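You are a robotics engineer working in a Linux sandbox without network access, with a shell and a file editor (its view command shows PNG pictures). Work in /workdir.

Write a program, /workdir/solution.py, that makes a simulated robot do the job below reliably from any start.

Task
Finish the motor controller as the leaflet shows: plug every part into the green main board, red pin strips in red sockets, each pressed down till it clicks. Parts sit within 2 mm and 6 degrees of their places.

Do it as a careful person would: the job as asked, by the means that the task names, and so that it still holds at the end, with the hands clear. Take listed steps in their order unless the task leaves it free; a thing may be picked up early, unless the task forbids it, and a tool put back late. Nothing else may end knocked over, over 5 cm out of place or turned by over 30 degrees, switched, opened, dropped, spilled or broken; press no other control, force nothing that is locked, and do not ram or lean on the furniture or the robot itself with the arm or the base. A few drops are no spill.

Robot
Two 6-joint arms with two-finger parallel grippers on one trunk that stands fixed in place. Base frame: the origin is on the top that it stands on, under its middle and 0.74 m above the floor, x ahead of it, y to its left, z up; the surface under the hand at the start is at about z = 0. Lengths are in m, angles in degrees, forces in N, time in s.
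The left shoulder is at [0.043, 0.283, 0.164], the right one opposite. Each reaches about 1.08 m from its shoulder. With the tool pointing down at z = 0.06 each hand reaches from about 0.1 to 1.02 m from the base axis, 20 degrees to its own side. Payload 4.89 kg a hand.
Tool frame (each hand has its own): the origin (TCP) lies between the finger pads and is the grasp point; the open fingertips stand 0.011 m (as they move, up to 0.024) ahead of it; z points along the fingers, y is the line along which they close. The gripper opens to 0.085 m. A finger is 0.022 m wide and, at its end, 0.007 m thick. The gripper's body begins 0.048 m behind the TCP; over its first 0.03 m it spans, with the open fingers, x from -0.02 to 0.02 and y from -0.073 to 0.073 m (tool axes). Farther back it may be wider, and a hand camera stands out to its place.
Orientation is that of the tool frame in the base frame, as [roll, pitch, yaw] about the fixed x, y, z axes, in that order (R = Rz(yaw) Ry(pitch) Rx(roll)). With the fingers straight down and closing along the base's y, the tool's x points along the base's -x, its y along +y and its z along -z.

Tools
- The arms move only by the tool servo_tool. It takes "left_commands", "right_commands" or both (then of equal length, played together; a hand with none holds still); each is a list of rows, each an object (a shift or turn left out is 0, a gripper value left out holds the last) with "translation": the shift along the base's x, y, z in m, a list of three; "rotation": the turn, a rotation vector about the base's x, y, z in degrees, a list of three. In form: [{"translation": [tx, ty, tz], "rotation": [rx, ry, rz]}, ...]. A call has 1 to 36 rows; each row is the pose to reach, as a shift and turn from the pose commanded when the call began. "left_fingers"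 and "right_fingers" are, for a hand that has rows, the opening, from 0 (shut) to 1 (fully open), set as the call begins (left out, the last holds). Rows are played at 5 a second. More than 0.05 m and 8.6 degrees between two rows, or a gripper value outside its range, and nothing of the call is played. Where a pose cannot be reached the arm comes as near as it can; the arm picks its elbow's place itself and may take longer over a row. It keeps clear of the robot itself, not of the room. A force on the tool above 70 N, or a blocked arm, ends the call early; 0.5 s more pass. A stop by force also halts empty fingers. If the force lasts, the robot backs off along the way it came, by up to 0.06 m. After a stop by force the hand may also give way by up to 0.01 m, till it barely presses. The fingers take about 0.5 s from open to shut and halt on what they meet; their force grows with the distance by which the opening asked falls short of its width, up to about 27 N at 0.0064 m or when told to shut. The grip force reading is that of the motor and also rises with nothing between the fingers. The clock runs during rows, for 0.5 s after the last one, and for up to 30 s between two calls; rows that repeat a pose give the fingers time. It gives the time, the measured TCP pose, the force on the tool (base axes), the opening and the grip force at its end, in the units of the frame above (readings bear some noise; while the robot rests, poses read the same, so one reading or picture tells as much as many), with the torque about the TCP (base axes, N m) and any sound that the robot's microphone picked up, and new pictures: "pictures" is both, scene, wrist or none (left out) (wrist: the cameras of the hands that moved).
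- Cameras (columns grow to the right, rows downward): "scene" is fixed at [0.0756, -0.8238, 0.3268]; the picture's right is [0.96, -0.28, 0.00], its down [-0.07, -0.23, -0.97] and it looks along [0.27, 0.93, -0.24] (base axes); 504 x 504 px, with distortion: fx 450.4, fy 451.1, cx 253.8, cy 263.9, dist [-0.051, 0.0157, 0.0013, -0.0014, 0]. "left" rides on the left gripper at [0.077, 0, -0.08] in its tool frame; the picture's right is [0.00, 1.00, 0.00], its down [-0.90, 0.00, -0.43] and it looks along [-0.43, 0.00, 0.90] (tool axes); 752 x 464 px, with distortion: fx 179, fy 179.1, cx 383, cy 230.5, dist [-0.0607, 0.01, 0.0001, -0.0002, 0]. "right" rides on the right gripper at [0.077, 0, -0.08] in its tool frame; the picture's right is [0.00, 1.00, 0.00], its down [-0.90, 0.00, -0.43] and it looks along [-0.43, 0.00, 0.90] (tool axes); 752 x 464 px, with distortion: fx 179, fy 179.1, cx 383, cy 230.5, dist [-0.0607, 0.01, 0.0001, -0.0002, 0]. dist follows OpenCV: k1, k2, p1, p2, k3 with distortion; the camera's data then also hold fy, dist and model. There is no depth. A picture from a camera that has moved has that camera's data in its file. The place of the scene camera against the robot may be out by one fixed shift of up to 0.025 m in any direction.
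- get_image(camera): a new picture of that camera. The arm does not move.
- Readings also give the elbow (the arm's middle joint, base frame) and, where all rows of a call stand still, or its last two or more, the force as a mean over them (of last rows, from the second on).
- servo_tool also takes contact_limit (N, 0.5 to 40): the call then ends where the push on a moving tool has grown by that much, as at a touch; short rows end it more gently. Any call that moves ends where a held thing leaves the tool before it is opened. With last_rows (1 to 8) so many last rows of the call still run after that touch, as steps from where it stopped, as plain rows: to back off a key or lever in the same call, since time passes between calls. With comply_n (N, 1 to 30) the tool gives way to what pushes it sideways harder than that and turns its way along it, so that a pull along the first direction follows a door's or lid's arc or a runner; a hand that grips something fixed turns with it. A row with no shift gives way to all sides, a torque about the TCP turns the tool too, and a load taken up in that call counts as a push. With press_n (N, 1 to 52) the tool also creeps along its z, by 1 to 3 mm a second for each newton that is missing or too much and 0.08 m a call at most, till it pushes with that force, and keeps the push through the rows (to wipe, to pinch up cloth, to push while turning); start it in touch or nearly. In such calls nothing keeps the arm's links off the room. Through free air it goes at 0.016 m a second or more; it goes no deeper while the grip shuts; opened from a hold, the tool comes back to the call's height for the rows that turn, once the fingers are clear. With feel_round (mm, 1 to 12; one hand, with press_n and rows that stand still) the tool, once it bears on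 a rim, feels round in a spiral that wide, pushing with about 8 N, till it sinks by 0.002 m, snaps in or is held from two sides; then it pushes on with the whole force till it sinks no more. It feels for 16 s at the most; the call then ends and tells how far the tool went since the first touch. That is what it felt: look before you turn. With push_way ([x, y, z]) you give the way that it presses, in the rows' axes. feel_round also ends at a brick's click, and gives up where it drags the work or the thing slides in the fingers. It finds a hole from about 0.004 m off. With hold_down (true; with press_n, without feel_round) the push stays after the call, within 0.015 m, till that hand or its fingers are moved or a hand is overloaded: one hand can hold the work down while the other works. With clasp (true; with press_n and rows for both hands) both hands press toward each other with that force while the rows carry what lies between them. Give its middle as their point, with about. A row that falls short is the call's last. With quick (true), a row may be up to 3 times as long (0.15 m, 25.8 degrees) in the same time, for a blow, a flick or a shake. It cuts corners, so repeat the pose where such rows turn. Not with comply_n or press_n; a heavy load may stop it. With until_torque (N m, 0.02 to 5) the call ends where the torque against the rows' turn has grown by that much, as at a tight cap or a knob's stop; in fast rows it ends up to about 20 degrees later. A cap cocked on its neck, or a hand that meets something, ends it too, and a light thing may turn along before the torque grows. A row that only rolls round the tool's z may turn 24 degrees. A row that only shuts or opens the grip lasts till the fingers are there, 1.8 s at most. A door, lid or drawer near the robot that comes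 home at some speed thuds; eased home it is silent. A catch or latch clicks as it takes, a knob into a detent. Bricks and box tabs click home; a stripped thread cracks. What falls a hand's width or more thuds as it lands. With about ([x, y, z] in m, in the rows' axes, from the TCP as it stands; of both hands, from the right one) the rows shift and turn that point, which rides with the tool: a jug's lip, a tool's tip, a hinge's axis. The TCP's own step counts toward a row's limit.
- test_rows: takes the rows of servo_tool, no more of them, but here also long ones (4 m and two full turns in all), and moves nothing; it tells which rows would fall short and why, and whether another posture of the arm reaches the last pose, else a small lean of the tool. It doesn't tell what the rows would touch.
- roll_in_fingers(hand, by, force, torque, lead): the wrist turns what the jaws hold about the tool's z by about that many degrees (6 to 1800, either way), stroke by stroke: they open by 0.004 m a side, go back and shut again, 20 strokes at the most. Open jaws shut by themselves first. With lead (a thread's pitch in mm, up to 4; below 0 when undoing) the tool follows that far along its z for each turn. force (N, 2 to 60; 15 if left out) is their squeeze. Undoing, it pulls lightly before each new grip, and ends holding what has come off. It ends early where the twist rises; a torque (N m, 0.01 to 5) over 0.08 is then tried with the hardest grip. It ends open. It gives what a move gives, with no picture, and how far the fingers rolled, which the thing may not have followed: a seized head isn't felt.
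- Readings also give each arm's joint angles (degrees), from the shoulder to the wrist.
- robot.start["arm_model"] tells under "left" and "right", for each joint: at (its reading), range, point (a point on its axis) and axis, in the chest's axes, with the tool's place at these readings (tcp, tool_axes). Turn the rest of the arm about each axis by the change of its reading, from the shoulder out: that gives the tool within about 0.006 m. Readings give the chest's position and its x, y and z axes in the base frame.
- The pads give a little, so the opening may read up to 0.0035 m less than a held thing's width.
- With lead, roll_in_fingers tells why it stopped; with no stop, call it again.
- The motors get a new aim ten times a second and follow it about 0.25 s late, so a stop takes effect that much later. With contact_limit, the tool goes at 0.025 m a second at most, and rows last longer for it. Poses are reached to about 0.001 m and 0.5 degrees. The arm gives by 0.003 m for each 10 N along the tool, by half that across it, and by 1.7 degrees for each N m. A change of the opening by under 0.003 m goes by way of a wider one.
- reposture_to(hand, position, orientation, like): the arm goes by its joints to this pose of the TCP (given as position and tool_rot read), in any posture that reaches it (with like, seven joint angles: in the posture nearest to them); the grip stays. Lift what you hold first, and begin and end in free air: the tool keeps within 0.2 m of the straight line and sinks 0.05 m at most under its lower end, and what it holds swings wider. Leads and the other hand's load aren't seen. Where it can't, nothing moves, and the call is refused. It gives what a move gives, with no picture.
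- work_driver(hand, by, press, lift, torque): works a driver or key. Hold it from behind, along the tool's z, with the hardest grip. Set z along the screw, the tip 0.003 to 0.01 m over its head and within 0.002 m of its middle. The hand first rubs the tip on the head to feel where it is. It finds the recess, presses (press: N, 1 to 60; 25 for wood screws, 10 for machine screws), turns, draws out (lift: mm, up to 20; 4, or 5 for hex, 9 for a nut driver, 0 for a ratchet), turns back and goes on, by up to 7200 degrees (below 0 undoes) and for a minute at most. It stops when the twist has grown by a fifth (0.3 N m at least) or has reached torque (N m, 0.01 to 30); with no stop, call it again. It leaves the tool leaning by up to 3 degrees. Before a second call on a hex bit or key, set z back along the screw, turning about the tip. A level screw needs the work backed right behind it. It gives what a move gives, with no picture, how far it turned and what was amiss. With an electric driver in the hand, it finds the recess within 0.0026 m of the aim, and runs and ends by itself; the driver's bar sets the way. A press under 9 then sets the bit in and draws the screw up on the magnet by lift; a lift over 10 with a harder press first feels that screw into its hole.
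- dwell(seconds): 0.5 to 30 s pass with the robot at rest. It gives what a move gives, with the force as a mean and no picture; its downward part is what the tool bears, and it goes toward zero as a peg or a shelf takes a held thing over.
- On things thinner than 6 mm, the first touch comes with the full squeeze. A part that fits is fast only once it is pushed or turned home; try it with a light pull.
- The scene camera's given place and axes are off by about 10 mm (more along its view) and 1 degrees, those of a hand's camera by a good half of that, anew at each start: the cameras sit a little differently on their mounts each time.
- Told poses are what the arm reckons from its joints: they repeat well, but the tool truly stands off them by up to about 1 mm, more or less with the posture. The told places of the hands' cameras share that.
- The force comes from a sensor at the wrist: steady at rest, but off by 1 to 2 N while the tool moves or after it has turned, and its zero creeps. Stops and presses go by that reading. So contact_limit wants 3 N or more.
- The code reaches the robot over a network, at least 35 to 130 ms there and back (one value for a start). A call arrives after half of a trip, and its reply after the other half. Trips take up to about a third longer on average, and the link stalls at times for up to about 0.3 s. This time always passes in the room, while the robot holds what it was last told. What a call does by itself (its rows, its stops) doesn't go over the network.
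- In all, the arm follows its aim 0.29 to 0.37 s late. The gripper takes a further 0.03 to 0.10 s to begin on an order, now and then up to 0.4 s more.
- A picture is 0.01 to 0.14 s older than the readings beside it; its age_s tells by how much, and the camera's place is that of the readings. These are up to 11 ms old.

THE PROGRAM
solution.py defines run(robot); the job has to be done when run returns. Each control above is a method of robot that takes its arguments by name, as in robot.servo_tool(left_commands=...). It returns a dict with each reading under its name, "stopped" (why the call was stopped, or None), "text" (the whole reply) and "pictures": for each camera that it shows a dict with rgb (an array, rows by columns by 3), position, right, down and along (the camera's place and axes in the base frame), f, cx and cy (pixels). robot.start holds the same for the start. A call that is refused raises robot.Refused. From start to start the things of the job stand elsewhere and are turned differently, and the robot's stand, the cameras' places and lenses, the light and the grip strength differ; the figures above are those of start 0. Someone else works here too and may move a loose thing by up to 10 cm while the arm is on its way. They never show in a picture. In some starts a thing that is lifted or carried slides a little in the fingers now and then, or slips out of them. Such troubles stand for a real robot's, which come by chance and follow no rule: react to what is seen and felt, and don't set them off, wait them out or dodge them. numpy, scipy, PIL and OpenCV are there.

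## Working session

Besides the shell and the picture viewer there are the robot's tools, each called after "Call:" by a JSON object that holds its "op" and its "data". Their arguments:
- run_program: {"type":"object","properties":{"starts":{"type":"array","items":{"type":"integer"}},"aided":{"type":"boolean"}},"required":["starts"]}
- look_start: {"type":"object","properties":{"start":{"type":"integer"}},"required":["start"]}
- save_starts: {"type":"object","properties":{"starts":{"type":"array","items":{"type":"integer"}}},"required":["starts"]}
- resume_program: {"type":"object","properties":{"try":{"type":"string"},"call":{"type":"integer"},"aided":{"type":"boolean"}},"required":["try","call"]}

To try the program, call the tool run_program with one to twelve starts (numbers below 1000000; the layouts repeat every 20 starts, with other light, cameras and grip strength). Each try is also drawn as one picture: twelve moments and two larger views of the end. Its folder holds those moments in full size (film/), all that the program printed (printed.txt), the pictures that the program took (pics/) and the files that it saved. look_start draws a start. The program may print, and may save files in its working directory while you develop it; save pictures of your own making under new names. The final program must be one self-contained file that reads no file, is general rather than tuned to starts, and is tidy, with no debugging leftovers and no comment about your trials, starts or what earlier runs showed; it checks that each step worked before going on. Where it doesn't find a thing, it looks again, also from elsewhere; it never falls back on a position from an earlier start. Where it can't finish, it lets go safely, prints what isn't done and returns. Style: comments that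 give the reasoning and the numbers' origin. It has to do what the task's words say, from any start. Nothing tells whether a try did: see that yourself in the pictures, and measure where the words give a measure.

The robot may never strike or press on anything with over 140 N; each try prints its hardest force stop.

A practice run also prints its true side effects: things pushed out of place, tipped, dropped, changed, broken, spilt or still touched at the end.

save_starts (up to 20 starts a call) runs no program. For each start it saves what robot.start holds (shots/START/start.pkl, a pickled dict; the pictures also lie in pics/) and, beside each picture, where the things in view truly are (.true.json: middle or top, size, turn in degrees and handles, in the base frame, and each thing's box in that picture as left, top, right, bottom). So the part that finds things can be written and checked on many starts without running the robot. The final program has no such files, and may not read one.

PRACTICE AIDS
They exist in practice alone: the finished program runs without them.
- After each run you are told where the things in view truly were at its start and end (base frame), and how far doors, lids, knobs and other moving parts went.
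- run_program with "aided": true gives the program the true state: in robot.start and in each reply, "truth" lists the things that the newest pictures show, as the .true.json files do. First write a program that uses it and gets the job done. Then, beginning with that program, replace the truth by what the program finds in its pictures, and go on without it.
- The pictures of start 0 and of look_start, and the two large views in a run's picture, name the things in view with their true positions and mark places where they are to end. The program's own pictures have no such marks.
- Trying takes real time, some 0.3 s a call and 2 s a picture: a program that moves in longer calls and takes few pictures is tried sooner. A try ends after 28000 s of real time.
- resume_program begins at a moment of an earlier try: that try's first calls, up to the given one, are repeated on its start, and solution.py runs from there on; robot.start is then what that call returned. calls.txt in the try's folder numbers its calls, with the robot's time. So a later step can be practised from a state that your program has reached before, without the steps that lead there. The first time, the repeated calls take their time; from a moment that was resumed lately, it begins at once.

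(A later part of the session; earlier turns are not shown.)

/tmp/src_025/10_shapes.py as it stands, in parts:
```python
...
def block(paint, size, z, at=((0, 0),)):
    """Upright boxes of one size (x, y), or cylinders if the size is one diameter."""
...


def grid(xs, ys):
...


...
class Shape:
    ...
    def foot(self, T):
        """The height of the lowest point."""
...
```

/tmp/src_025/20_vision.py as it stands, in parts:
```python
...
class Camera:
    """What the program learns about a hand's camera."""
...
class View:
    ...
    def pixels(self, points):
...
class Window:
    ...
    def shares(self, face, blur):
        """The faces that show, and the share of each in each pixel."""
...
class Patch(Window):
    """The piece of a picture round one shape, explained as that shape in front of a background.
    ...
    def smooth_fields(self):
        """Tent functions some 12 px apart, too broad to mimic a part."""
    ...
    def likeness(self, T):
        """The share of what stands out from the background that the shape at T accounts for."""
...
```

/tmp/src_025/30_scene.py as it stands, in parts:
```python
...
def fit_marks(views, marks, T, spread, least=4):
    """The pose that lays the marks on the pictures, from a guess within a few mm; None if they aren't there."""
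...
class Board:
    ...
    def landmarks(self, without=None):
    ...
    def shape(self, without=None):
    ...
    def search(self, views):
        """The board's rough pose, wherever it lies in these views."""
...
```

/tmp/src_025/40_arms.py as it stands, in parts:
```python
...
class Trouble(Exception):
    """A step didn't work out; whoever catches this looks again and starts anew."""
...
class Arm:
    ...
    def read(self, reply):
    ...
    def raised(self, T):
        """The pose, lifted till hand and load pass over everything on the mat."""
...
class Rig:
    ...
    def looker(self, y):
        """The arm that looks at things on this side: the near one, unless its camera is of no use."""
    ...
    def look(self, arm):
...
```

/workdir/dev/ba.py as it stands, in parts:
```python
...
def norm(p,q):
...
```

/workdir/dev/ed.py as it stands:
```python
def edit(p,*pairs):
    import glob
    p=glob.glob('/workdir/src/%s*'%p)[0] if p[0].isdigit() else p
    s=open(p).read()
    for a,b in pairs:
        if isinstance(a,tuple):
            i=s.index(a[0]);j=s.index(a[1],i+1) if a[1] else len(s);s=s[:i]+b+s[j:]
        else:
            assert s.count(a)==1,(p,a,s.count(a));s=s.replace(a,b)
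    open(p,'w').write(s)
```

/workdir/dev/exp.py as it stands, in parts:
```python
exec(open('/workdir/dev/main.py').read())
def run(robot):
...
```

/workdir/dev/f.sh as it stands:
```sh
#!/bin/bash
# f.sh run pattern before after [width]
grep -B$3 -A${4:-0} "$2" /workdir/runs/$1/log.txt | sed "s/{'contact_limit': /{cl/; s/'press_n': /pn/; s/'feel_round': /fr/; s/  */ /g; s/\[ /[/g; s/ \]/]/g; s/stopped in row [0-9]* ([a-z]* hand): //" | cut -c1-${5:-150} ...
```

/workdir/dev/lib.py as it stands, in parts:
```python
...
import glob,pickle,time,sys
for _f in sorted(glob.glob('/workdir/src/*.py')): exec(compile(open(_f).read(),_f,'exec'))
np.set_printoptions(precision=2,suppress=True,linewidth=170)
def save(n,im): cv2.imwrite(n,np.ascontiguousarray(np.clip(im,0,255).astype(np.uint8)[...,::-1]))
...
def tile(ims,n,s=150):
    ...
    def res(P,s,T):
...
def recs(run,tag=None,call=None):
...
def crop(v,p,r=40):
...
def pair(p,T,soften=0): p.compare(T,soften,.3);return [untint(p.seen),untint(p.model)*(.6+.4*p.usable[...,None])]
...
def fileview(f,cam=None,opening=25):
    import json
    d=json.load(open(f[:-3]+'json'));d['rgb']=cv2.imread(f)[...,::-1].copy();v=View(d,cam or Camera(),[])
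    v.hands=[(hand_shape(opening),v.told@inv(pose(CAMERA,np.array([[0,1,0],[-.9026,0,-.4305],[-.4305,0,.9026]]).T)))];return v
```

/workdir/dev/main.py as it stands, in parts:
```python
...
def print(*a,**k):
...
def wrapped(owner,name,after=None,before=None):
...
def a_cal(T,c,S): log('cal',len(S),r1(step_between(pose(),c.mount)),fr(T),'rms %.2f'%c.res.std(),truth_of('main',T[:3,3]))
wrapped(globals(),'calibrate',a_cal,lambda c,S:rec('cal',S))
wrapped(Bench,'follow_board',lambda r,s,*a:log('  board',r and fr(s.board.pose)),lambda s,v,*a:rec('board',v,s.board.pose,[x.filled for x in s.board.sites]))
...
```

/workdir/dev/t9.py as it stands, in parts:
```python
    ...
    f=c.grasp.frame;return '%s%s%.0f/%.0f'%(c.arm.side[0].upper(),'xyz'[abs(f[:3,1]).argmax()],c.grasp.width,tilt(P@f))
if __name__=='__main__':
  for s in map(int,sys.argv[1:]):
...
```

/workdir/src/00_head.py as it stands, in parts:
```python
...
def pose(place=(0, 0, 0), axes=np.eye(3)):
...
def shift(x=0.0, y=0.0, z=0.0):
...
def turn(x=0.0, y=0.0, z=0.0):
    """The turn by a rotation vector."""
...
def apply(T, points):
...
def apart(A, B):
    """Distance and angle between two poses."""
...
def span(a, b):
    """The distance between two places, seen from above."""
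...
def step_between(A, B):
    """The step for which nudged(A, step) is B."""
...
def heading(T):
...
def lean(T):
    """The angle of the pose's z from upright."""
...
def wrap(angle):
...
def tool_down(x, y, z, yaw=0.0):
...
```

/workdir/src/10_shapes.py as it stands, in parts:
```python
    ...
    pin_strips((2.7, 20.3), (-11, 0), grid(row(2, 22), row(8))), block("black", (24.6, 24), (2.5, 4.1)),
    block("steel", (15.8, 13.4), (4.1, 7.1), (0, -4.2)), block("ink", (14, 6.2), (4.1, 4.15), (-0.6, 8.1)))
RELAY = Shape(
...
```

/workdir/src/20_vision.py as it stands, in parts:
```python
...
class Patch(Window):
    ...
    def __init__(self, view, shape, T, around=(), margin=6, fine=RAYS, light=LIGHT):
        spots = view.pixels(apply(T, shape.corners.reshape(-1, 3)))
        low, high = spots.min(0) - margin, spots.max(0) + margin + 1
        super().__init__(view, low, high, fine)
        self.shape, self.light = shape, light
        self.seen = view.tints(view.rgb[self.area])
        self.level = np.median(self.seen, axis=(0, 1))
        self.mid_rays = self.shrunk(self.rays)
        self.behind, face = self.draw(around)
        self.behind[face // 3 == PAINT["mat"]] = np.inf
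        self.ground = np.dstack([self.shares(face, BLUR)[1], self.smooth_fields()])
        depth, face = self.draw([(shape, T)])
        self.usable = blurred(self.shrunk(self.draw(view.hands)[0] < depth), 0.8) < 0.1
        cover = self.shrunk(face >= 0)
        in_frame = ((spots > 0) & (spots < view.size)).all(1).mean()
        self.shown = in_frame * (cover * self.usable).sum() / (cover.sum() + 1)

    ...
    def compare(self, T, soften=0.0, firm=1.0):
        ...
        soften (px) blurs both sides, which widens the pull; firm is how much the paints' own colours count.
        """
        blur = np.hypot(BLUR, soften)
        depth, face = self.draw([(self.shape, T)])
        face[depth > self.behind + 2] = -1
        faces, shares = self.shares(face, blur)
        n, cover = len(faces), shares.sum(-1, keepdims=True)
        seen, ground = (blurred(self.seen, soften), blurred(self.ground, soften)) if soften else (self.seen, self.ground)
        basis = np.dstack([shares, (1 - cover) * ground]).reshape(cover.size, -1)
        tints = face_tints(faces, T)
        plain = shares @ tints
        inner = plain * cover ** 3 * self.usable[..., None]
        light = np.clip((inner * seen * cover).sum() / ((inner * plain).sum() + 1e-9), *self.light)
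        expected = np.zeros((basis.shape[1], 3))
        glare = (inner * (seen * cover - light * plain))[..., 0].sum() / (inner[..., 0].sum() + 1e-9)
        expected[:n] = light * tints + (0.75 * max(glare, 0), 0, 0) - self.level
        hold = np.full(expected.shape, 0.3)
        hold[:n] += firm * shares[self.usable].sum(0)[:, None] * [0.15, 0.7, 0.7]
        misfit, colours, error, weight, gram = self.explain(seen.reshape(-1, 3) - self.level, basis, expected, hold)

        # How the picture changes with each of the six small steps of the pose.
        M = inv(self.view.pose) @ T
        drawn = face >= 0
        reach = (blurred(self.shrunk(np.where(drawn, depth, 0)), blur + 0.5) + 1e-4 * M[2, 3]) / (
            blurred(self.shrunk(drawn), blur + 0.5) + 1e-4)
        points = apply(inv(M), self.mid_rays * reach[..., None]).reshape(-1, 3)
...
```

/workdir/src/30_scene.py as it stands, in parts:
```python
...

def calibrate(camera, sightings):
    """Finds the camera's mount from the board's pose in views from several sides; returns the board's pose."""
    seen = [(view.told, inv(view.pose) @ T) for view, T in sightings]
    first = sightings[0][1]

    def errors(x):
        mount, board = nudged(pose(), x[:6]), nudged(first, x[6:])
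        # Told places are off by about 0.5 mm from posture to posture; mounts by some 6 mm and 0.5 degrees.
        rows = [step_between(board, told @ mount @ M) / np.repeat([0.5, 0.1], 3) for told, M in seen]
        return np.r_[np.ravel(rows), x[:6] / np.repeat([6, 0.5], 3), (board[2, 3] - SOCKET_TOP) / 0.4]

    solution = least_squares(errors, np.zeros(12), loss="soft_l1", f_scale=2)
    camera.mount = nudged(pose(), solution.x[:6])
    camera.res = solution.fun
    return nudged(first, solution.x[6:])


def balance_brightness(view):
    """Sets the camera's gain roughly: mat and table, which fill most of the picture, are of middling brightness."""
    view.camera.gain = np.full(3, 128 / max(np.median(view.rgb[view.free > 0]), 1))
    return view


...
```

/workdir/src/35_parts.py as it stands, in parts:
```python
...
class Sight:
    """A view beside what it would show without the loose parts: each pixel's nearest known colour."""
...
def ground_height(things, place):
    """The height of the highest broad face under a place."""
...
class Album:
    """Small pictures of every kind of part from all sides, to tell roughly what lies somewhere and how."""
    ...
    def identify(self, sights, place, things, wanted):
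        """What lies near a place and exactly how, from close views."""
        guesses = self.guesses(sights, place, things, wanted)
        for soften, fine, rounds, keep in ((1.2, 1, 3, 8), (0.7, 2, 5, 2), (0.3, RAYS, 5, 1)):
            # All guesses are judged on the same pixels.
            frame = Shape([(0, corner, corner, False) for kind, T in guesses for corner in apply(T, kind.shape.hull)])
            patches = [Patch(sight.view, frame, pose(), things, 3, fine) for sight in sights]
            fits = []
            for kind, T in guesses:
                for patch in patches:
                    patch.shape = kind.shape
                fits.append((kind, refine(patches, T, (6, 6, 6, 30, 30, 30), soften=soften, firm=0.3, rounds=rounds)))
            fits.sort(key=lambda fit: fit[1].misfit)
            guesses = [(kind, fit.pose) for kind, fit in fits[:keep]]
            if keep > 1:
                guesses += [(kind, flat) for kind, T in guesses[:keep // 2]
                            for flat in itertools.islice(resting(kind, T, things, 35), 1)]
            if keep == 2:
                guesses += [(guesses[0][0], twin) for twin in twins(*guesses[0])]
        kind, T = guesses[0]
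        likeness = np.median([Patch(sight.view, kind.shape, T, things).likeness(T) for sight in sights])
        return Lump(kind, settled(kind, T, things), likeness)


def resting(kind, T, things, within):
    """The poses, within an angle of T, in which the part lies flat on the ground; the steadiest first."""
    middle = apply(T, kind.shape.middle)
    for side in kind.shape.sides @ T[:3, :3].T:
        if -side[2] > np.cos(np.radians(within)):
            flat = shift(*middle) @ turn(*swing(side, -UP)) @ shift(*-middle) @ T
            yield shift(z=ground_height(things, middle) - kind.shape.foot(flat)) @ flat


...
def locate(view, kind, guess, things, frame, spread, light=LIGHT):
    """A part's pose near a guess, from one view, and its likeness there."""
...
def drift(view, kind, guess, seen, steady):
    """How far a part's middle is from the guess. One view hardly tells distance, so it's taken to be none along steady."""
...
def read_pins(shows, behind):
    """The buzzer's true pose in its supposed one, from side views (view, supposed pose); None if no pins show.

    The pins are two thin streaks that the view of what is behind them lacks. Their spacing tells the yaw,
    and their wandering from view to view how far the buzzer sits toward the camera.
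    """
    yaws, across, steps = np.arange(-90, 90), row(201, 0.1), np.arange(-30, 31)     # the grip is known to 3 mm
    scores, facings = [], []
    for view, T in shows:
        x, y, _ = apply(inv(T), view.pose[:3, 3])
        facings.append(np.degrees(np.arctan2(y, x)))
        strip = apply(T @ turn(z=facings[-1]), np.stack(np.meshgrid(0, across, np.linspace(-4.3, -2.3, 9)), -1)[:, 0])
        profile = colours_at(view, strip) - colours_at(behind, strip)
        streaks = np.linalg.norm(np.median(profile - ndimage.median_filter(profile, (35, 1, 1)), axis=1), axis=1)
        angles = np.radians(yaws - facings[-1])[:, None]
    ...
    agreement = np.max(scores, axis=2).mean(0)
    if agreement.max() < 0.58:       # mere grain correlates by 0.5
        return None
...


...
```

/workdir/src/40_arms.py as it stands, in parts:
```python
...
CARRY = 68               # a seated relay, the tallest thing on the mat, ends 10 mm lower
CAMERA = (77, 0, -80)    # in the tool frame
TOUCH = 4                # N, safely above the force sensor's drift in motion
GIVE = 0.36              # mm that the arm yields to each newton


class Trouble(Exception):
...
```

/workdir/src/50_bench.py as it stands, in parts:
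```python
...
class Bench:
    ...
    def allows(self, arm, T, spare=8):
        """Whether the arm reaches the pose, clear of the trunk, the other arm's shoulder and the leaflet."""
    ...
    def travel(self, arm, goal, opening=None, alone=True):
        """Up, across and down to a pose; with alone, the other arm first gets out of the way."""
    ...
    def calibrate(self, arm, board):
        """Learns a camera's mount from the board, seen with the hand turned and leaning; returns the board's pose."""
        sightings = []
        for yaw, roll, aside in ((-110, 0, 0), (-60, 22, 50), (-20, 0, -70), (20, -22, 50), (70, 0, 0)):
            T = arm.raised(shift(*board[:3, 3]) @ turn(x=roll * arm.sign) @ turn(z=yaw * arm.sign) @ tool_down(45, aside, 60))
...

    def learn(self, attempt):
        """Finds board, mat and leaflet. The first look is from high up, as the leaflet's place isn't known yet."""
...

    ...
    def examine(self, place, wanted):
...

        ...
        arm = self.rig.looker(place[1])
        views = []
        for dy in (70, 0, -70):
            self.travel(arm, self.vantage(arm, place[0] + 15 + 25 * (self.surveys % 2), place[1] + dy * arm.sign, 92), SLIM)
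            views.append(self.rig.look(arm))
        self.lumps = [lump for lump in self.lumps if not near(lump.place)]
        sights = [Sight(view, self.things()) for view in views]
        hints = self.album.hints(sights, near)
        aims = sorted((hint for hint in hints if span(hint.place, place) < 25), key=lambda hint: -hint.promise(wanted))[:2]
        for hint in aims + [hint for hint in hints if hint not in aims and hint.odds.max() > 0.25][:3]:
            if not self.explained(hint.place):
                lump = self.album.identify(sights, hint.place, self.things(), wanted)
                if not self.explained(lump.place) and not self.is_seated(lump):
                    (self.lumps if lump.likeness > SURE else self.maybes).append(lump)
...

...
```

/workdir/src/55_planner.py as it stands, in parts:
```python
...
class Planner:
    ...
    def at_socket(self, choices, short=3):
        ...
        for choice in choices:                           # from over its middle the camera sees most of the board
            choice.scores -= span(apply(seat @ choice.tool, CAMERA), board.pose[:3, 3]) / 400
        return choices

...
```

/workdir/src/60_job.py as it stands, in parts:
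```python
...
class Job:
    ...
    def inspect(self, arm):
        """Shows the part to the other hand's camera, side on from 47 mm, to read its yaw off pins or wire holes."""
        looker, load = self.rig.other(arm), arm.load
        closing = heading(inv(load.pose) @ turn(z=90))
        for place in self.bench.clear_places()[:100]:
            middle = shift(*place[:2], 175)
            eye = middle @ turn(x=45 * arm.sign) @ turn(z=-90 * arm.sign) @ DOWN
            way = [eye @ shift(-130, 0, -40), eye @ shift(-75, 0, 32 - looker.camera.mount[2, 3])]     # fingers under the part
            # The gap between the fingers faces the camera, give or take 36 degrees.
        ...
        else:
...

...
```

```bash
cd /workdir; cat > /tmp/e.py <<'E'
exec(open('dev/ed.py').read())
edit('30',('''def calibrate(camera, sightings):
    """Finds the camera's mount from the board's pose in views from several sides; returns the board's pose."""''',
'''def fit_mount(camera, sightings):
    """Sets the camera's mount from the board's pose in views from several sides; returns the board's pose."""'''),
('def balance_brightness','''def calibrate(camera, views, board):
    """Learns the camera's mount, roughly and then finely; returns the board's pose, or None if the views don't show it."""
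    def sightings():
        poses = [fit_marks([view], board.landmarks(), board.search([view]), (10, 10, 8, 1, 1, 5)) for view in views]
        return [(view, T) for view, T in zip(views, poses) if T is not None]

    for depth in (0, 15, -15, 30, -30):      # a camera is off most along its view; the search bears some 10 mm of that
        camera.mount = shift(z=depth)
        if len(rough := sightings()) > 1:
            fit_mount(camera, rough)
            if len(fine := sightings()) > 2:
                return fit_mount(camera, fine)
    camera.mount = pose()
    return None


def balance_brightness'''))
edit('50',(("        sightings = []\n","    def learn"),'''        views = []
        for yaw, roll, aside in ((-110, 0, 0), (-60, 22, 50), (-20, 0, -70), (20, -22, 50), (70, 0, 0)):
            T = arm.raised(shift(*board[:3, 3]) @ turn(x=roll * arm.sign) @ turn(z=yaw * arm.sign) @ tool_down(45, aside, 60))
            if self.allows(arm, T):
                self.travel(arm, T)
                views.append(balance_brightness(self.rig.look(arm)))
        found = calibrate(arm.camera, views, self.board)
        if found is None:
            raise Trouble("the main board wasn't found")
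        return found

'''))
edit('40',("CAMERA = (77, 0, -80)    # in the tool frame\n",""),("GIVE = 0.36              # mm that the arm yields to each newton\n","GIVE = 0.36              # mm that the arm yields to each newton\nCAMERA = shift(77, 0, -80) @ turn(y=-25.5) @ turn(z=90)      # its told pose in the tool frame\n"))
edit('55',("span(apply(seat @ choice.tool, CAMERA), board.pose[:3, 3])","span((seat @ choice.tool @ CAMERA)[:3, 3], board.pose[:3, 3])"))
edit('60',("side on from 47 mm","side on from 48 mm"),("        closing = heading(inv(load.pose) @ turn(z=90))\n","        closing = heading(inv(load.pose) @ turn(z=90))\n        lens = (CAMERA @ looker.camera.mount)[:3, 3]\n"),
("eye @ shift(-75, 0, 32 - looker.camera.mount[2, 3])]","eye @ shift(2, 0, -48) @ shift(*-lens)]"))
edit('dev/main.py',("wrapped(globals(),'calibrate',a_cal","wrapped(globals(),'fit_mount',a_cal"))
E
python3 /tmp/e.py; sed -i 's/inv(pose(CAMERA,np.array(\[\[0,1,0\],\[-.9026,0,-.4305\],\[-.4305,0,.9026\]\]).T))/inv(CAMERA)/' dev/lib.py; cat > /tmp/t.py <<'E'
exec(open('/workdir/dev/lib.py').read())
fm=fit_mount
def fit_mount(c,S):
    T=fm(c,S);print('  ',len(S),step_between(pose(),c.mount),T[:3,3],'%.1f rms %.2f'%(heading(T),c.res.std()));return T
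fs=sorted(glob.glob('runs/028_start72/pics/*.png'))
for a in (7,16):
    c=Camera();t=time.time();calibrate(c,[balance_brightness(fileview(f,c)) for f in fs[a:a+5]],Board());print(time.time()-t)
E
python3 /tmp/t.py;  cat > /tmp/t2.py <<'E'
exec(open('/workdir/dev/lib.py').read())
for c,a,tr in recs('028_start60','yaw',422):
    save('o.png',tile([crop(v,T[:3,3],60) for v,T in a[0]],5,230));print([t for t in tr if 'buzz' in t['name']])
for c,a,tr in recs('028_start60','board',range(423,441)): print(c,[(t['yaw'],t['tilt']) for t in tr if 'buzz' in t['name']])
E
python3 /tmp/t2.py
```

```text
   5 [ 2.82  1.26 27.48 -0.23 -0.5  -0.03] [316.84 -33.28  33.15] 94.6 rms 0.86
   5 [ 2.81  1.26 27.48 -0.23 -0.5  -0.03] [316.84 -33.28  33.15] 94.6 rms 0.86
17.356541872024536
   5 [ 2.77  1.27 27.46 -0.24 -0.48 -0.07] [316.82 -33.19  33.16] 94.6 rms 0.86
   5 [ 2.78  1.27 27.46 -0.23 -0.48 -0.08] [316.82 -33.19  33.16] 94.6 rms 0.86
16.770497798919678
[{'name': 'white buzzer', 'centre': [0.384, -0.019, 0.186], 'size': [0.014, 0.014, 0.017], 'yaw': 104.0, 'tilt': 45, 'foot_top_z': [0.174, 0.197]}]
425 [(-115.0, 0)]
427 [(-115.0, 0)]
439 [(-115.0, 0)]
```

View /workdir/o.png

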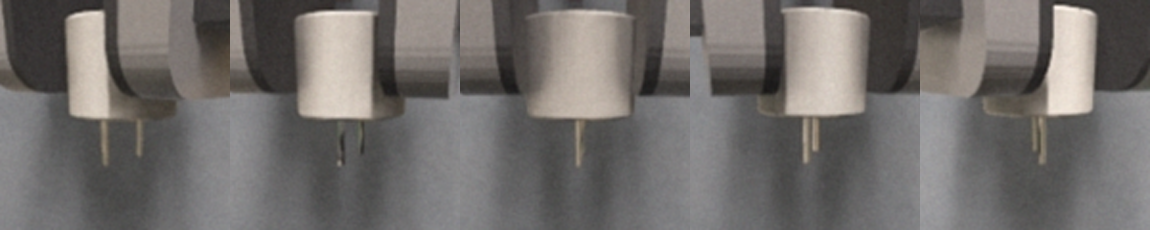

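```bash
cd /workdir; cat > /tmp/t.py <<'E'
exec(open('/workdir/dev/lib.py').read())
import inspect as I
src=I.getsource(read_pins).replace("    if agreement.max()","    return np.max(scores,axis=(1,2))-np.max(scores,axis=2)[:,agreement.argmax()],agreement.max()\n    if agreement.max()");exec(src)
for r in sorted(glob.glob('runs/02[5-9]*/rec.pkl')):
    r=r.split('/')[1]
    for c,a,tr in recs(r,'yaw'):
        if len(a)>1: print(r,c,*map(lambda x:np.round(x,2),read_pins([tuple(s) for s in a[0]],a[1])))
E
python3 /tmp/t.py;  dev/f.sh 028_start69 "FILL radio" 0 75 | grep -v "identify\|board \[\|stock"; dev/f.sh 028_start67 "PRINT radio" 6 0; dev/f.sh 028_start60 "PRINT relay" 6 0
```

```text
025_start41 782 [0.02 0.01 0.01 0.03 0.02] 0.93
025_start45 469 [0.01 0.01 0.   0.01 0.  ] 0.95
025_start45 529 [0.   0.   0.01 0.03 0.01] 0.95
025_start45 587 [0.03 0.01 0.   0.02 0.04] 0.88
025_start46 418 [0.   0.   0.   0.01 0.  ] 0.93
025_start48 436 [0.01 0.   0.1  0.   0.15] 0.81
025_start49 436 [0.   0.   0.01 0.02 0.01] 0.92
025_start50 443 [0.   0.01 0.   0.   0.  ] 0.95
025_start50 512 [0.   0.   0.   0.   0.01] 0.91
025_start57 456 [0.01 0.   0.   0.   0.  ] 0.94
026_start41 607 [0.   0.02 0.09 0.01 0.01] 0.94
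026_start45 377 [0.01 0.   0.01 0.   0.  ] 0.95
026_start46 424 [0.02 0.01 0.   0.02 0.02] 0.92
026_start50 390 [0.07 0.   0.   0.   0.03] 0.94
026_start58 372 [0. 0. 0. 0. 0.] 0.95
026_start62 390 [0.07 0.02 0.   0.09 0.02] 0.88
026_start63 362 [0.   0.01 0.   0.   0.  ] 0.95
028_start60 422 [0.01 0.01 0.08 0.14 0.34] 0.82
028_start64 470 [0.   0.   0.   0.   0.01] 0.91
028_start67 372 [0.   0.02 0.01 0.   0.  ] 0.91
028_start68 362 [0.27 0.06 0.   0.01 0.  ] 0.86
028_start69 539 [0.   0.01 0.   0.   0.  ] 0.94
028_start71 417 [0.02 0.02 0.01 0.01 0.  ] 0.92
[206 388] FILL radio module (14, -5)
[232 437] for_lump Ry24/0[3. 0. 0.] (-2.1)
[234 451] confirm like 0.15 [-2.2 0.8 0.] [-0.1 -0.1 0.6] TRUE d[-0.8 -0.2 5.9] y158 t180 h158 l7
[235 453] r {cl5} [173.4 -162.5 25.5] F [0.3, -0.2, 0.2] op 32.1 
[236 455] r {cl4} [173.3 -162.4 24.4] F [0.0, -0.2, 0.4] op 32.1 ['TOUCH']
[237 456] r [173.4 -162.3 24.9] F [0.2, 0.0, 1.9] op 23.9 
[239 459] for_load Ry24/0[3.1 0. 0.] (-0.3)
[246 475] r {cl4} [402.8 -86.2 57.1] F [0.0, -0.3, 0.8] op 23.9 ['TOUCH']
[247 476] r {pn13} [403.5 -86.1 56.5] F [-0.9, -1.8, 12.7] op 23.9 
[252 484] seen_in like 0.02 [-1.1 0.6 -0.] [0.1 0.5 -0.] TRUE d[-0.3 0.9 5.4] y-111 t171 h-111 l0
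[252 484] seen_in like -0.67 [1. -0.5 -0.] [-0.1 -0.5 -0.1] TRUE d[0.3 -0.9 5.4] y-111 t171 h69 l0
[253 487] r [404.3 -82.8 94.3] F [-0.7, 1.4, -3.6] op 0.0 
[254 489] r {cl5} [404.2 -82.5 73.1] F [0.1, 0.1, 0.3] op 0.0 
[255 493] r {cl4} [404.6 -82. 63.8] F [-0.1, 0.2, 0.7] op 0.0 ['TOUCH']
[256 494] r {pn30} [404.6 -82.9 59.1] F [-6.0, -3.7, 29.1] op 0.0 
[257 495] PRINT radio module: it doesn't click down into its socket
[261 504] l [505.3 321.2 160.1] F [-2.8, -0.4, 0.9] op 24.8 ['heard: thud']
[261 504] r [505.4 -118.3 159.6] F [-0.6, 0.4, -1.6] op 24.8 ['heard: thud']
[285 531] for_lump Ry24/180[0. 0. 7.2] > Lx25/90[-0. -14.5 0.6] > Ry24/0[-0. 0. -1.] (-5.9)
[287 544] confirm like 0.79 [-0.1 0.2 0.] [-0. 0. -1.] TRUE d[-0.3 0.2 0.4] y55 t180 h55 l180
[288 547] r {cl5} [500.1 -466.1 23.9] F [0.7, -0.1, 0.3] op 32.1 
[289 548] r {cl4} [500. -466. 22.9] F [-0.8, 0.1, 2.8] op 32.1 
[290 550] r [500.2 -466. 23.7] F [-0.8, 0.3, 3.1] op 23.9 
[292 552] for_load Ry24/180[-0. 0. 7.5] > Lx25/90[-0. -14.5 0.6] > Ry24/0[-0. 0. -1.] (-5.1)
[296 570] hand_over like 0.38 [2. 0.6 0.9] [-0.2 3.4 -0.1] TRUE d[1.6 -0.1 -0.6] y180 t135 h180 l135
[297 572] l {cl5} [315.1 12.6 94.] F [0.3, 0.0, -0.2] op 32.8 
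[298 574] l [315.6 12.4 94.1] F [-0.9, 0.6, 0.0] op 24.8 
[301 583] for_load Lx25/90[-0. -14.5 0.7] > Ry24/0[-0. 0. -1.] (-3.3)
[305 597] hand_over like 0.40 [0.1 0.1 -1.3] [-0.2 3.9 0.2] TRUE d[-1.2 -0. -0.6] y0 t45 h-0 l45
[306 599] r {cl5} [314. -9.1 102.] F [-0.3, 0.2, -0.1] op 31.6 
[307 600] r [313.9 -9.6 101.7] F [-0.1, -3.0, 0.3] op 23.9 
[310 607] for_load Ry24/0[0.1 -0. -1.3] (-0.4)
[316 617] r {cl4} [404.6 -83.1 62.3] F [0.2, 0.0, 0.6] op 23.9 ['TOUCH']
[317 619] r {pn13, fr2.5} [404.3 -82.4 56.4] F [-0.1, -0.4, 1.6] op 23.9 ['the right tool went since the first touch: [-0.0002, 0.0004, -0.0058]', 'it
[321 625] seen_in like -0.11 [-2.3 0.9 -0.] [0. 0.3 0.6] TRUE d[-2.6 0.4 0.7] y-111 t0 h-111 l0
[321 625] seen_in like -0.62 [2.3 -0.6 -0.] [-0. -0.3 -0.2] TRUE d[2.6 -0.4 0.7] y-111 t0 h69 l0
[322 628] r [404.1 -83.3 94.6] F [1.1, -2.0, 4.3] op 0.0 
[323 630] r {cl5} [403.5 -82.7 72.2] F [-0.2, -0.2, -0.1] op 0.0 
[324 633] r {cl4} [403.6 -82.7 63.8] F [0.1, 0.3, 0.7] op 0.0 ['TOUCH']
[325 635] r {pn30} [404.8 -83.3 60.4] F [-2.0, -3.7, 22.8] op 0.0 
[326 636] PRINT radio module: it doesn't click down into its socket
[348 664] for_lump Ry24/30[7.6 -0. 3.9] (-4.3)
[350 675] confirm like -0.17 [0.6 -0.5 -0.] [0. 0. -0.1] TRUE d[-0.2 0.1 -0.7] y-111 t0 h-111 l0
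[351 677] r {cl5} [409.9 -76.2 56.6] F [0.5, -0.1, -0.1] op 32.1 
[352 678] r [409.9 -76.1 56.7] F [0.2, -0.2, 0.5] op 23.9 
[354 681] for_load Ry24/30[7.1 -0. 4.6] (-0.6)
[360 687] r {cl4} [406.3 -79. 64.8] F [-0.7, 0.1, 0.3] op 23.9 ['TOUCH']
[361 690] r {pn13, fr2.5} [405.5 -78.7 59.] F [1.0, 1.3, -1.9] op 23.9 ['the right tool went since the first touch: [-0.0008, 0.0003, -0.0054]', 'hear
[364 695] r [404.6 -83.4 94.4] F [-0.3, 1.1, -0.7] op 0.0 
[365 697] r {cl5} [404.6 -83.3 72.] F [0.1, -0.1, 0.2] op 0.0 
[366 700] r {cl4} [404.8 -83.4 63.7] F [-0.2, 0.1, 1.0] op 0.0 ['TOUCH']
[367 702] r {pn30} [404.6 -83.3 62.6] F [-7.4, -3.9, 29.1] op 0.0 
[369 704] home 64.2
[371 707] seen_in like -0.27 [-0.3 0.3 -0.] [-0.1 -0. 0.9] TRUE d[-0.1 0.3 -0.6] y-111 t1 h-111 l0

[194 356] board [284.1 88.6 33.4] h-171.2 l0.2
[196 360] l {cl4} [269.5 93. 61.4] F [0.1, -0.3, -0.3] op 24.8 ['TOUCH']
[197 366] l {pn13, fr2.5} [269.9 94.8 58.1] F [0.2, -0.7, 0.0] op 24.8 ['the left tool went since the first touch: [0.0001, 0.0019, -0.003]', 'it sank
[201 373] board [284.3 88.7 33.1] h-171.4 l0.1
[201 373] seen_in like -0.18 [-0.3 -0.4 0.] [0.2 -0.1 0.] TRUE d[0.5 -1.6 2.4] y-171 t2 h-171 l0
[201 373] seen_in like -0.08 [1.1 -5.6 -0.] [0.4 -0.1 -2.3] TRUE d[-0.5 1.6 2.4] y-171 t2 h9 l0
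[201 373] PRINT radio module: it doesn't stand right in its socket

[258 519] board [211.8 -6.6 39.5] h89.3 l3.0
[260 527] r {cl4} [218.1 54. 83.3] F [0.1, -0.1, 0.0] op 16.0 
[261 528] r {pn13} [218.1 54.5 75.9] F [-1.9, -2.9, 12.4] op 16.0 
[266 536] board [211.8 -4.4 33.2] h89.5 l0.1
[266 536] seen_in like 0.58 [-4.4 0.5 -0.] [0.3 -0.6 0.2] TRUE d[-4.6 -0.7 0.4] y90 t0 h89 l0
[266 536] seen_in like 0.42 [4.6 -0.5 -0.] [-0.4 0.7 0.2] TRUE d[4.6 0.7 0.4] y90 t0 h-91 l0
[266 536] PRINT relay: it doesn't stand right in its socket
```

```bash
cd /workdir; dev/f.sh 028_start60 "^.258" 8 0 | cut -c1-130; sed -n 255,260p runs/028_start60/calls.txt; grep -h " board \[" runs/02*/log.txt | sed 's/[][]/ /g' | awk '{z=$6-33.1; l=substr($8,2); if (z>1||z<-1||l+0>0.8) print}' | head -20;  cat > /tmp/t.py <<'E'
exec(open('/workdir/dev/lib.py').read())
ims=[]
for c,a,tr in recs('028_start60','board',[256,258]):
    v=a[0][0];print(c,v.told[:3,3],[t for t in tr if 'main' in t['name']][0]);ims.append(v.rgb[:,150:600])
top=np.hstack(ims);ims=[]
for r,cs in (('028_start69',[234,371]),('028_start67',[201])):
  for c in cs:
    c,a,tr=next(recs(r,'locate',c));v,k,T=a[:3];ims.append(crop(v,apply(T,k.shape.middle),28))
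for c,a,tr in recs('028_start69','identify',range(206,233)):
    if span(a[1],(173,-162))<30: ims+=[crop(v,a[1],28) for v in a[0]];print(c)
save('o.png',np.vstack([top,tile(ims[:6],6,150)]))
E
python3 /tmp/t.py; dev/f.sh 028_start69 "FILL radio" 0 12 | grep identify
```

```text
[243 480] hand_over like 0.77 [0.1 0.3 -1.5] [0.1 0.1 0.1] TRUE d[0.5 -0.1 -1.5] y160 t45 h160 l45
[244 482] r {cl5} [373.4 -26.5 107.4] F [-0.2, 0.0, 0.2] op 24.0 
[245 484] r [373.3 -26.9 107.3] F [-0.6, -1.8, 0.0] op 16.0 
[248 491] for_load Ry16/0[2.9 0. 17.1] (-0.0)
[250 494] board [213.3 -4.8 32.8] h88.5 l0.3
[252 496] board [213. -5.1 33.] h88.6 l0.2
[254 500] r {cl4} [219.7 57.3 82.] F [0.3, -0.5, -0.7] op 16.0 ['TOUCH']
[255 517] r {pn13, fr2.5} [223. 60.7 76.2] F [-0.8, 0.4, 0.3] op 16.0 ['the right tool went since the first touch: [0.0034, 0.0034
[258 519] board [211.8 -6.6 39.5] h89.3 l3.0

255 517.0 s servo_tool
256 518.2 s servo_tool
257 519.4 s servo_tool
258 519.5 s get_image
259 522.1 s servo_tool
260 526.7 s servo_tool
 60 114  VERDICT  'stepper driver  145.   99.4 -18.6  y-98 t0', 'stepper driver  144.3  59.4 -18.6  y-98 t0', 'stepper driver   32.6 122.4 -18.6  y-129 t0', 'stepper driver   31.9  82.4 -18.6  y-129 t0', 'processor board  173.9 255.  -19.1  y-54 t0', 'radio module   158.8 -132.9  -18.6  y14 t0', 'relay    22.  -289.9  -18.6  y-23 t0', 'red blade fuse  229.  119.7 -26.4  y74 t86', 'yellow blade fuse   221.3 -152.3  -26.4  y0 t86', 'buzzer   -31.3 -209.3  -18.6  y89 t0', 'terminal block  194.1 -30.3 -19.   y-21 t0' 
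 148 293    board  250.   -1.   31.8  h88.8 l0.2
 150 295    board  250.1  -1.2  31.9  h88.8 l0.3
 507 931    board  385.2 -83.7  34.5  h-89.3 l0.4
 258 519    board  211.8  -6.6  39.5  h89.3 l3.0
 266 516    board  321.6  -0.4  32.9  h-162.3 l1.0
 280 542    board  319.3  -0.8  31.5  h-162.3 l0.2
 320 618    board  321.7  -0.7  32.9  h-162.3 l1.0
 68 122  VERDICT  'stepper driver  157.6  37.6 -18.6  y45 t0', 'stepper driver  161.1  -2.2 -18.6  y45 t0', 'stepper driver  164.6 -42.  -18.6  y45 t0', 'stepper driver  -93.9 144.1 -18.6  y69 t0', 'processor board   93.8 386.3 -19.1  y-154 t0', 'radio module   99.2 165.6 -18.6  y0 t0', 'relay    42.2 -341.2  -18.6  y29 t0', 'red blade fuse  -107.9  228.1  -26.4  y-30 t86', 'yellow blade fuse    44.8 -151.7  -26.4  y72 t86', 'buzzer   -95.4 -278.6  -18.6  y-58 t0', 'terminal block   59.5  -7.5 -19.   y141 t0' 
258 [217.9 -18.  170.4] {'name': 'green main board', 'centre': [0.212, -0.006, 0.028], 'size': [0.2, 0.144, 0.025], 'yaw': 89.0, 'tilt': 5, 'foot_top_z': [0.007, 0.049]}
212
212
[212 396] identify [176.1 -156.6 7.] radio like 0.39 [175.7 -163.8 0.5] h157.5 l6.8 TRUE d[-0.8 -0.2 5.9] y158 t180
[212 396] identify [186.3 -165.6 7.] radio like 0.29 [175.8 -163.8 0.6] h157.7 l6.0 TRUE d[-0.8 -0.2 5.9] y158 t180
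[219 412] identify [284.7 35.3 15.] relay like 0.54 [285.5 31.9 14.] h-104.2 l0.0 TRUE d[-0.5 0.1 0.5] y-105 t0
[226 427] identify [517.6 -247.9 15.] red bl like 0.79 [522.9 -246.6 9.9] h-65.8 l86.6 TRUE d[0. -0.1 -0.1] y-66 t86
[232 437] identify [211. -241.2 7.] termin like 0.59 [207.6 -235.5 14.] h57.4 l0.0 TRUE d[-0.7 -0.4 0.2] y58 t0
[232 437] identify [230.9 -241. 15.] termin like -0.20 Traceback (most recent call last):
  File "/tmp/t.py", line 11, in <module>
    save('o.png',np.vstack([top,tile(ims[:6],6,150)]))
                 ~~~~~~~~~^^^^^^^^^^^^^^^^^^^^^^^^^^^
    return _nx.concatenate(arrs, 0, dtype=dtype, casting=casting)
           ~~~~~~~~~~~~~~~^^^^^^^^^^^^^^^^^^^^^^^^^^^^^^^^^^^^^^^
ValueError: all the input array dimensions except for the concatenation axis must match exactly, but along dimension 1, the array at index 0 has size 450 and the array at index 1 has size 900
```

View /workdir/o.png

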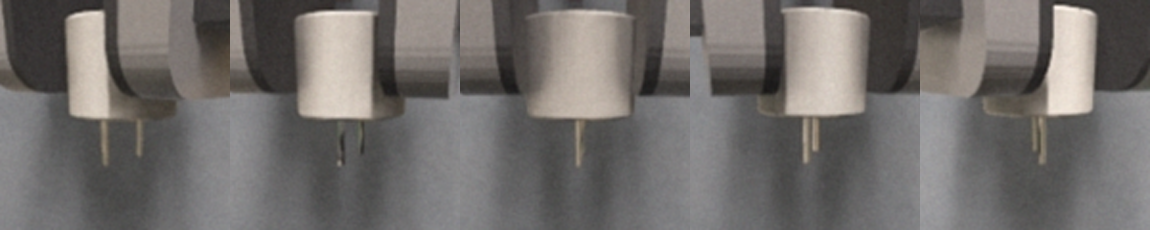

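```bash
cd /workdir; cat > /tmp/t.py <<'E'
exec(open('/workdir/dev/lib.py').read())
ims=[]
for r,cs in (('028_start69',[234,371]),('028_start67',[201])):
  for c in cs:
    c,a,tr=next(recs(r,'locate',c));v,k,T=a[:3];ims.append(crop(v,apply(T,k.shape.middle),28))
for c,a,tr in recs('028_start69','identify',212):
    ims+=[crop(v,a[1],28) for v in a[0]];break
save('o.png',tile(ims[:6],6,180))
E
python3 /tmp/t.py
```

```text
(no output)
```

View /workdir/o.png

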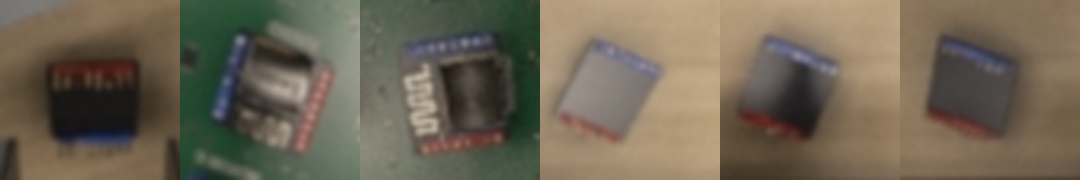

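```bash
cd /workdir; cat > dev/t28.py <<'E'
# radio: seated fits and identify, current code vs. recorded truth
exec(open('/workdir/dev/lib.py').read())
runs=[r.split('/')[1] for r in sorted(glob.glob('runs/02[4-9]*/rec.pkl'))];A=Album();out=[];ids=[]
for r in runs:
    if 'seat' in sys.argv:
      for c,a,tr in recs(r,'locate'):
        v,k,T,things,frame,spread=a[:6];t=[t for t in tr if 'radio' in t['name']]
        if 'radio' not in k.name or tuple(spread)!=(2,2,2,1,1,4) or not t or t[0]['tilt']>2 or abs(t[0]['centre'][2]-.033)>.0011 or abs(wrap(t[0]['yaw']-heading(T)))>9 or span(np.array(t[0]['centre'])*1e3,T[:3,3])>2: continue
        things=[tuple(x) for x in things];s,l=locate(v,k,T,things,T,spread);B=T@turn(z=180)
        out.append((l,l-locate(v,k,B,things,B,spread)[1],np.linalg.norm(drift(v,k,T,s,UP))))
    if 'id' in sys.argv:
      for c,a,tr in recs(r,'identify'):
        t=[t for t in tr if 'radio' in t['name'] and span(np.array(t['centre'])*1e3,a[1])<14]
        if not t: continue
        things=[tuple(x) for x in a[2]];l=A.identify([Sight(v,things) for v in a[0]],a[1],things,a[3]);t=t[0]
        ok='radio' in l.kind.name and abs(lean(l.pose)-t['tilt'])<12 and abs(wrap(heading(l.pose)-t['yaw']))<12
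        ids.append('%.2f'%l.likeness+('' if ok else '!%s@%d'%(r,c)))
if out: out=np.array(out);print(len(out),'like',np.sort(out[:,0])[:8],np.median(out[:,0]),'\ndiff',np.sort(out[:,1])[:8],'\noff',np.sort(out[:,2])[-8:],np.median(out[:,2]))
print(*ids)
E
python3 dev/t28.py seat id > /tmp/a.txt 2>&1 &
sleep 8; cat > /tmp/e.py <<'E'
exec(open('dev/ed.py').read())
edit('20',("        inner = plain * cover ** 3 * self.usable[..., None]\n","""        matte = faces // 3 != PAINT["steel"]         # steel mirrors what is over it, be that a lamp or the black hand
        inner = plain * (shares[..., matte].sum(-1) ** 3 * self.usable)[..., None]
"""),("firm * shares[self.usable].sum(0)[:, None] * [0.15, 0.7, 0.7]","firm * shares[self.usable].sum(0)[:, None] * np.where(matte[:, None], [0.15, 0.7, 0.7], [0.02, 0.7, 0.7])"))
edit('35',("            fits.sort(key=lambda fit: fit[1].misfit)\n","            fits.sort(key=lambda pair: pair[1].misfit * (1 + 0.1 * max(0, buried(pair[0], pair[1].pose, things) - 1.5)))\n"),
("def resting(",'''def buried(kind, T, things):
    """How deep this pose would have the part in the ground, at the least."""
    return min(ground_height(things, corner) for corner in apply(T, kind.shape.hull)) - kind.shape.foot(T)


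def resting('''))
E
python3 /tmp/e.py; python3 dev/t28.py seat id > /tmp/b.txt 2>&1; wait; cat /tmp/a.txt /tmp/b.txt
```

```text
Traceback (most recent call last):
  File "/workdir/dev/t28.py", line 6, in <module>
    for c,a,tr in recs(r,'locate'):
                  ~~~~^^^^^^^^^^^^
  File "<string>", line 56, in recs
  File "<string>", line 52, in fat
  File "<string>", line 49, in fat
KeyError: 49
Traceback (most recent call last):
  File "/workdir/dev/t28.py", line 6, in <module>
    for c,a,tr in recs(r,'locate'):
                  ~~~~^^^^^^^^^^^^
  File "<string>", line 56, in recs
  File "<string>", line 52, in fat
  File "<string>", line 49, in fat
KeyError: 49
```

```bash
cd /workdir; sed -i "s/runs\/02\[4-9\]\*/runs\/02[45689]*/" dev/t28.py; sed -i "s#glob.glob('/workdir/src/\*.py')#glob.glob(os.environ.get('SRC','/workdir/src')+'/*.py')#" dev/lib.py; (SRC=/tmp/src_025 python3 dev/t28.py seat id > /tmp/a.txt 2>&1 &  python3 dev/t28.py seat id > /tmp/b.txt 2>&1; wait); cat /tmp/a.txt /tmp/b.txt
```

```text
69 like [-1.5  -1.42 -1.37 -1.35 -0.73 -0.53 -0.51 -0.46] -0.1049809641159829 
diff [-0.3  -0.24 -0.1  -0.02  0.06  0.08  0.13  0.17] 
off [2.5  2.63 2.64 2.73 2.91 3.19 3.22 4.21] 0.3116186689999323
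0.69 0.58 0.67 0.66 0.62 0.76 0.51 0.43 0.47 0.44 0.49 0.44 0.51 0.43 0.65 0.72 0.67 0.55 0.51 0.53 0.45 0.53 0.54 0.52 0.53 0.51 0.53 0.57 0.56 0.43 0.49 0.49 0.52 0.39 0.68 0.65 0.09!025_start46@790 -0.04!025_start46@862 0.03!025_start46@1040 0.05!025_start46@1221 0.76 0.73 0.58 0.64 0.68 0.62 0.58 0.57 0.62 0.48 0.64 0.65 0.65 0.48 0.60 0.65 0.55 0.72 0.55 0.07!028_start67@223 0.76 0.39!028_start69@212 0.29!028_start69@212 0.75 0.42 0.40
69 like [-1.61 -1.34 -1.26 -1.25 -0.55 -0.47 -0.46 -0.38] -0.06529642993834961 
diff [-0.26 -0.26 -0.25  0.08  0.14  0.17  0.24  0.28] 
off [2.51 2.69 2.7  2.8  2.92 3.27 3.31 4.17] 0.28270136400621687
0.72 0.59 0.67 0.68 0.63 0.76 0.52 0.44 0.48 0.45 0.51 0.45 0.52 0.44 0.66 0.72 0.68 0.55 0.51 0.52 0.45 0.52 0.54 0.52 0.53 0.51 0.53 0.57 0.56 0.43 0.49 0.49 0.52 0.40 0.70 0.67 -0.04!025_start46@790 0.01!025_start46@862 0.03!025_start46@1040 0.01!025_start46@1221 0.78 0.73 0.58 0.67 0.69 0.62 0.59 0.57 0.62 0.49 0.65 0.67 0.65 0.51 0.61 0.66 0.62 0.76 0.56 0.08!028_start67@223 0.77 0.48 0.48 0.75 0.42 0.41
```

```bash
cd /workdir; cat > dev/t29.py <<'E'
exec(open('/workdir/dev/lib.py').read())
def cases():
  for r in [r.split('/')[1] for r in sorted(glob.glob('runs/02[45689]*/rec.pkl'))]:
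    for c,a,tr in recs(r,'locate'):
        v,k,T,things,frame,spread=a[:6];t=[t for t in tr if 'radio' in t['name']]
        if 'radio' not in k.name or tuple(spread)!=(2,2,2,1,1,4) or not t or t[0]['tilt']>2 or abs(t[0]['centre'][2]-.033)>.0011 or abs(wrap(t[0]['yaw']-heading(T)))>9 or span(np.array(t[0]['centre'])*1e3,T[:3,3])>2: continue
        yield v,k,T,[tuple(x) for x in things]
if __name__=='__main__':
  out=[]
  for v,k,T,things in cases():
    p=Patch(v,k.shape,T,things,5);out.append((p.likeness(T),pair(p,T)))
  out.sort(key=lambda o:o[0]);sel=out[:16:2];print([round(o[0],2) for o in sel])
  save('o.png',tile([o[1][0] for o in sel]+[o[1][1] for o in sel],8,140))
E
python3 dev/t29.py
```

```text
[np.float64(-1.69), np.float64(-1.38), np.float64(-1.26), np.float64(-0.86), np.float64(-0.84), np.float64(-0.71), np.float64(-0.65), np.float64(-0.6)]
```

View /workdir/o.png

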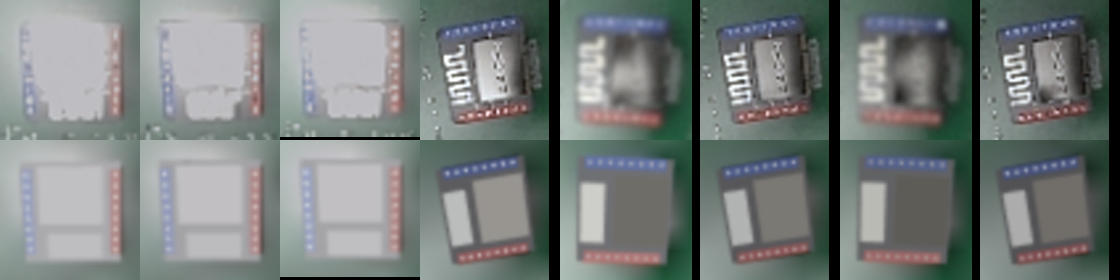

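```bash
cd /workdir; cat > /tmp/t.py <<'E'
__name__='x';exec(open('/workdir/dev/t29.py').read())
acc=[];g=np.stack(np.meshgrid(row(320,.1),-row(360,.1),4.15),-1)[:,:,0]
for v,k,T,things in cases():
    s,l=locate(v,k,T,things,T,(2,2,2,1,1,4))
    if apart(s,T)[0]>1.5: continue
    im=cv2.remap(v.rgb,v.pixels(apply(s,g)).astype(np.float32),None,cv2.INTER_CUBIC).astype(float);acc.append((np.abs(np.diff(im[80:120,90:230],axis=1)).mean(),im))
acc.sort(key=lambda a:-a[0]);im=np.mean([a[1] for a in acc[:10]],0)
p=im[90:110].mean((0,2));from scipy.signal import find_peaks
print(row(320,.1)[find_peaks(p,prominence=10)[0]]);p=im[:,90:230].mean((1,2));print(-row(360,.1)[find_peaks(p,prominence=3)[0]])
save('o.png',im)
E
python3 /tmp/t.py
```

```text
[-11.05  -6.75  -4.55  -2.75  -0.65   1.25   3.15   5.35  11.15]
[ 10.35   6.05  -1.75  -9.55 -12.95]
```

View /workdir/o.png

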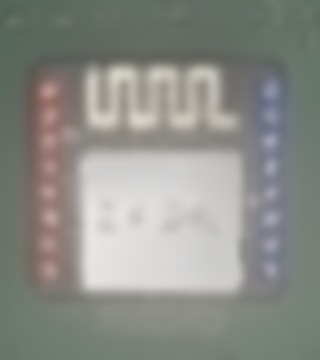

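```bash
cd /workdir; cat > /tmp/e.py <<'E'
exec(open('dev/ed.py').read())
edit('10',(''', block("ink", (14, 6.2), (4.1, 4.15), (-0.6, 8.1)))''',''',
    block("white", (0.9, 6.2), (4.1, 4.15), grid(row(7, 2) - 0.7, 8.2)),       # the aerial's meander
    block("white", (1.1, 0.9), (4.1, 4.15), grid(row(4, 4) + 0.3, 5.55) + grid(row(3, 4) + 0.3, 10.85)))'''))
E
python3 /tmp/e.py; rm -rf /tmp/src_x; cp -r src /tmp/src_x; cat > /tmp/e.py <<'E'
exec(open('dev/ed.py').read())
edit('20',("        self.ground = np.dstack([self.shares(face, BLUR)[1], self.smooth_fields()])\n","        self.fields = self.smooth_fields()\n        self.ground = np.dstack([self.shares(face, BLUR)[1], self.fields])\n"),
("""        matte = faces // 3 != PAINT["steel"]         # steel mirrors what is over it, be that a lamp or the black hand
        inner = plain * (shares[..., matte].sum(-1) ** 3 * self.usable)[..., None]
""","""        inner = plain * (cover - mirror) ** 3 * self.usable[..., None]
"""),
("""        basis = np.dstack([shares, (1 - cover) * ground]).reshape(cover.size, -1)
""","""        # Steel mirrors what is over it, be that a lamp or the black hand, so the smooth field holds there too.
        mirror = shares[..., faces // 3 == PAINT["steel"]].sum(-1, keepdims=True)
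        basis = np.dstack([shares, (1 - cover) * ground])
        basis[..., -self.fields.shape[2]:] += mirror * self.fields
        basis = basis.reshape(cover.size, -1)
"""),("np.where(matte[:, None], [0.15, 0.7, 0.7], [0.02, 0.7, 0.7])","[0.15, 0.7, 0.7]"))
E
python3 /tmp/e.py; (SRC=/tmp/src_x python3 dev/t28.py seat > /tmp/a.txt 2>&1 &  python3 dev/t28.py seat > /tmp/b.txt 2>&1; wait); cat /tmp/a.txt /tmp/b.txt
```

```text
69 like [-1.5  -1.42 -1.41 -1.36 -0.58 -0.51 -0.43 -0.41] -0.08731016289027038 
diff [-0.17 -0.16 -0.11 -0.01  0.1   0.13  0.22  0.24] 
off [2.14 2.68 2.99 3.03 3.1  3.4  3.64 4.09] 0.2700149251702785

69 like [-1.61 -1.34 -1.34 -1.23 -0.36 -0.34 -0.3  -0.28] 0.19175137223929684 
diff [-0.19 -0.04  0.05  0.08  0.19  0.19  0.2   0.21] 
off [0.48 0.48 0.5  0.56 0.57 0.75 0.8  2.61] 0.19085839142986477
```

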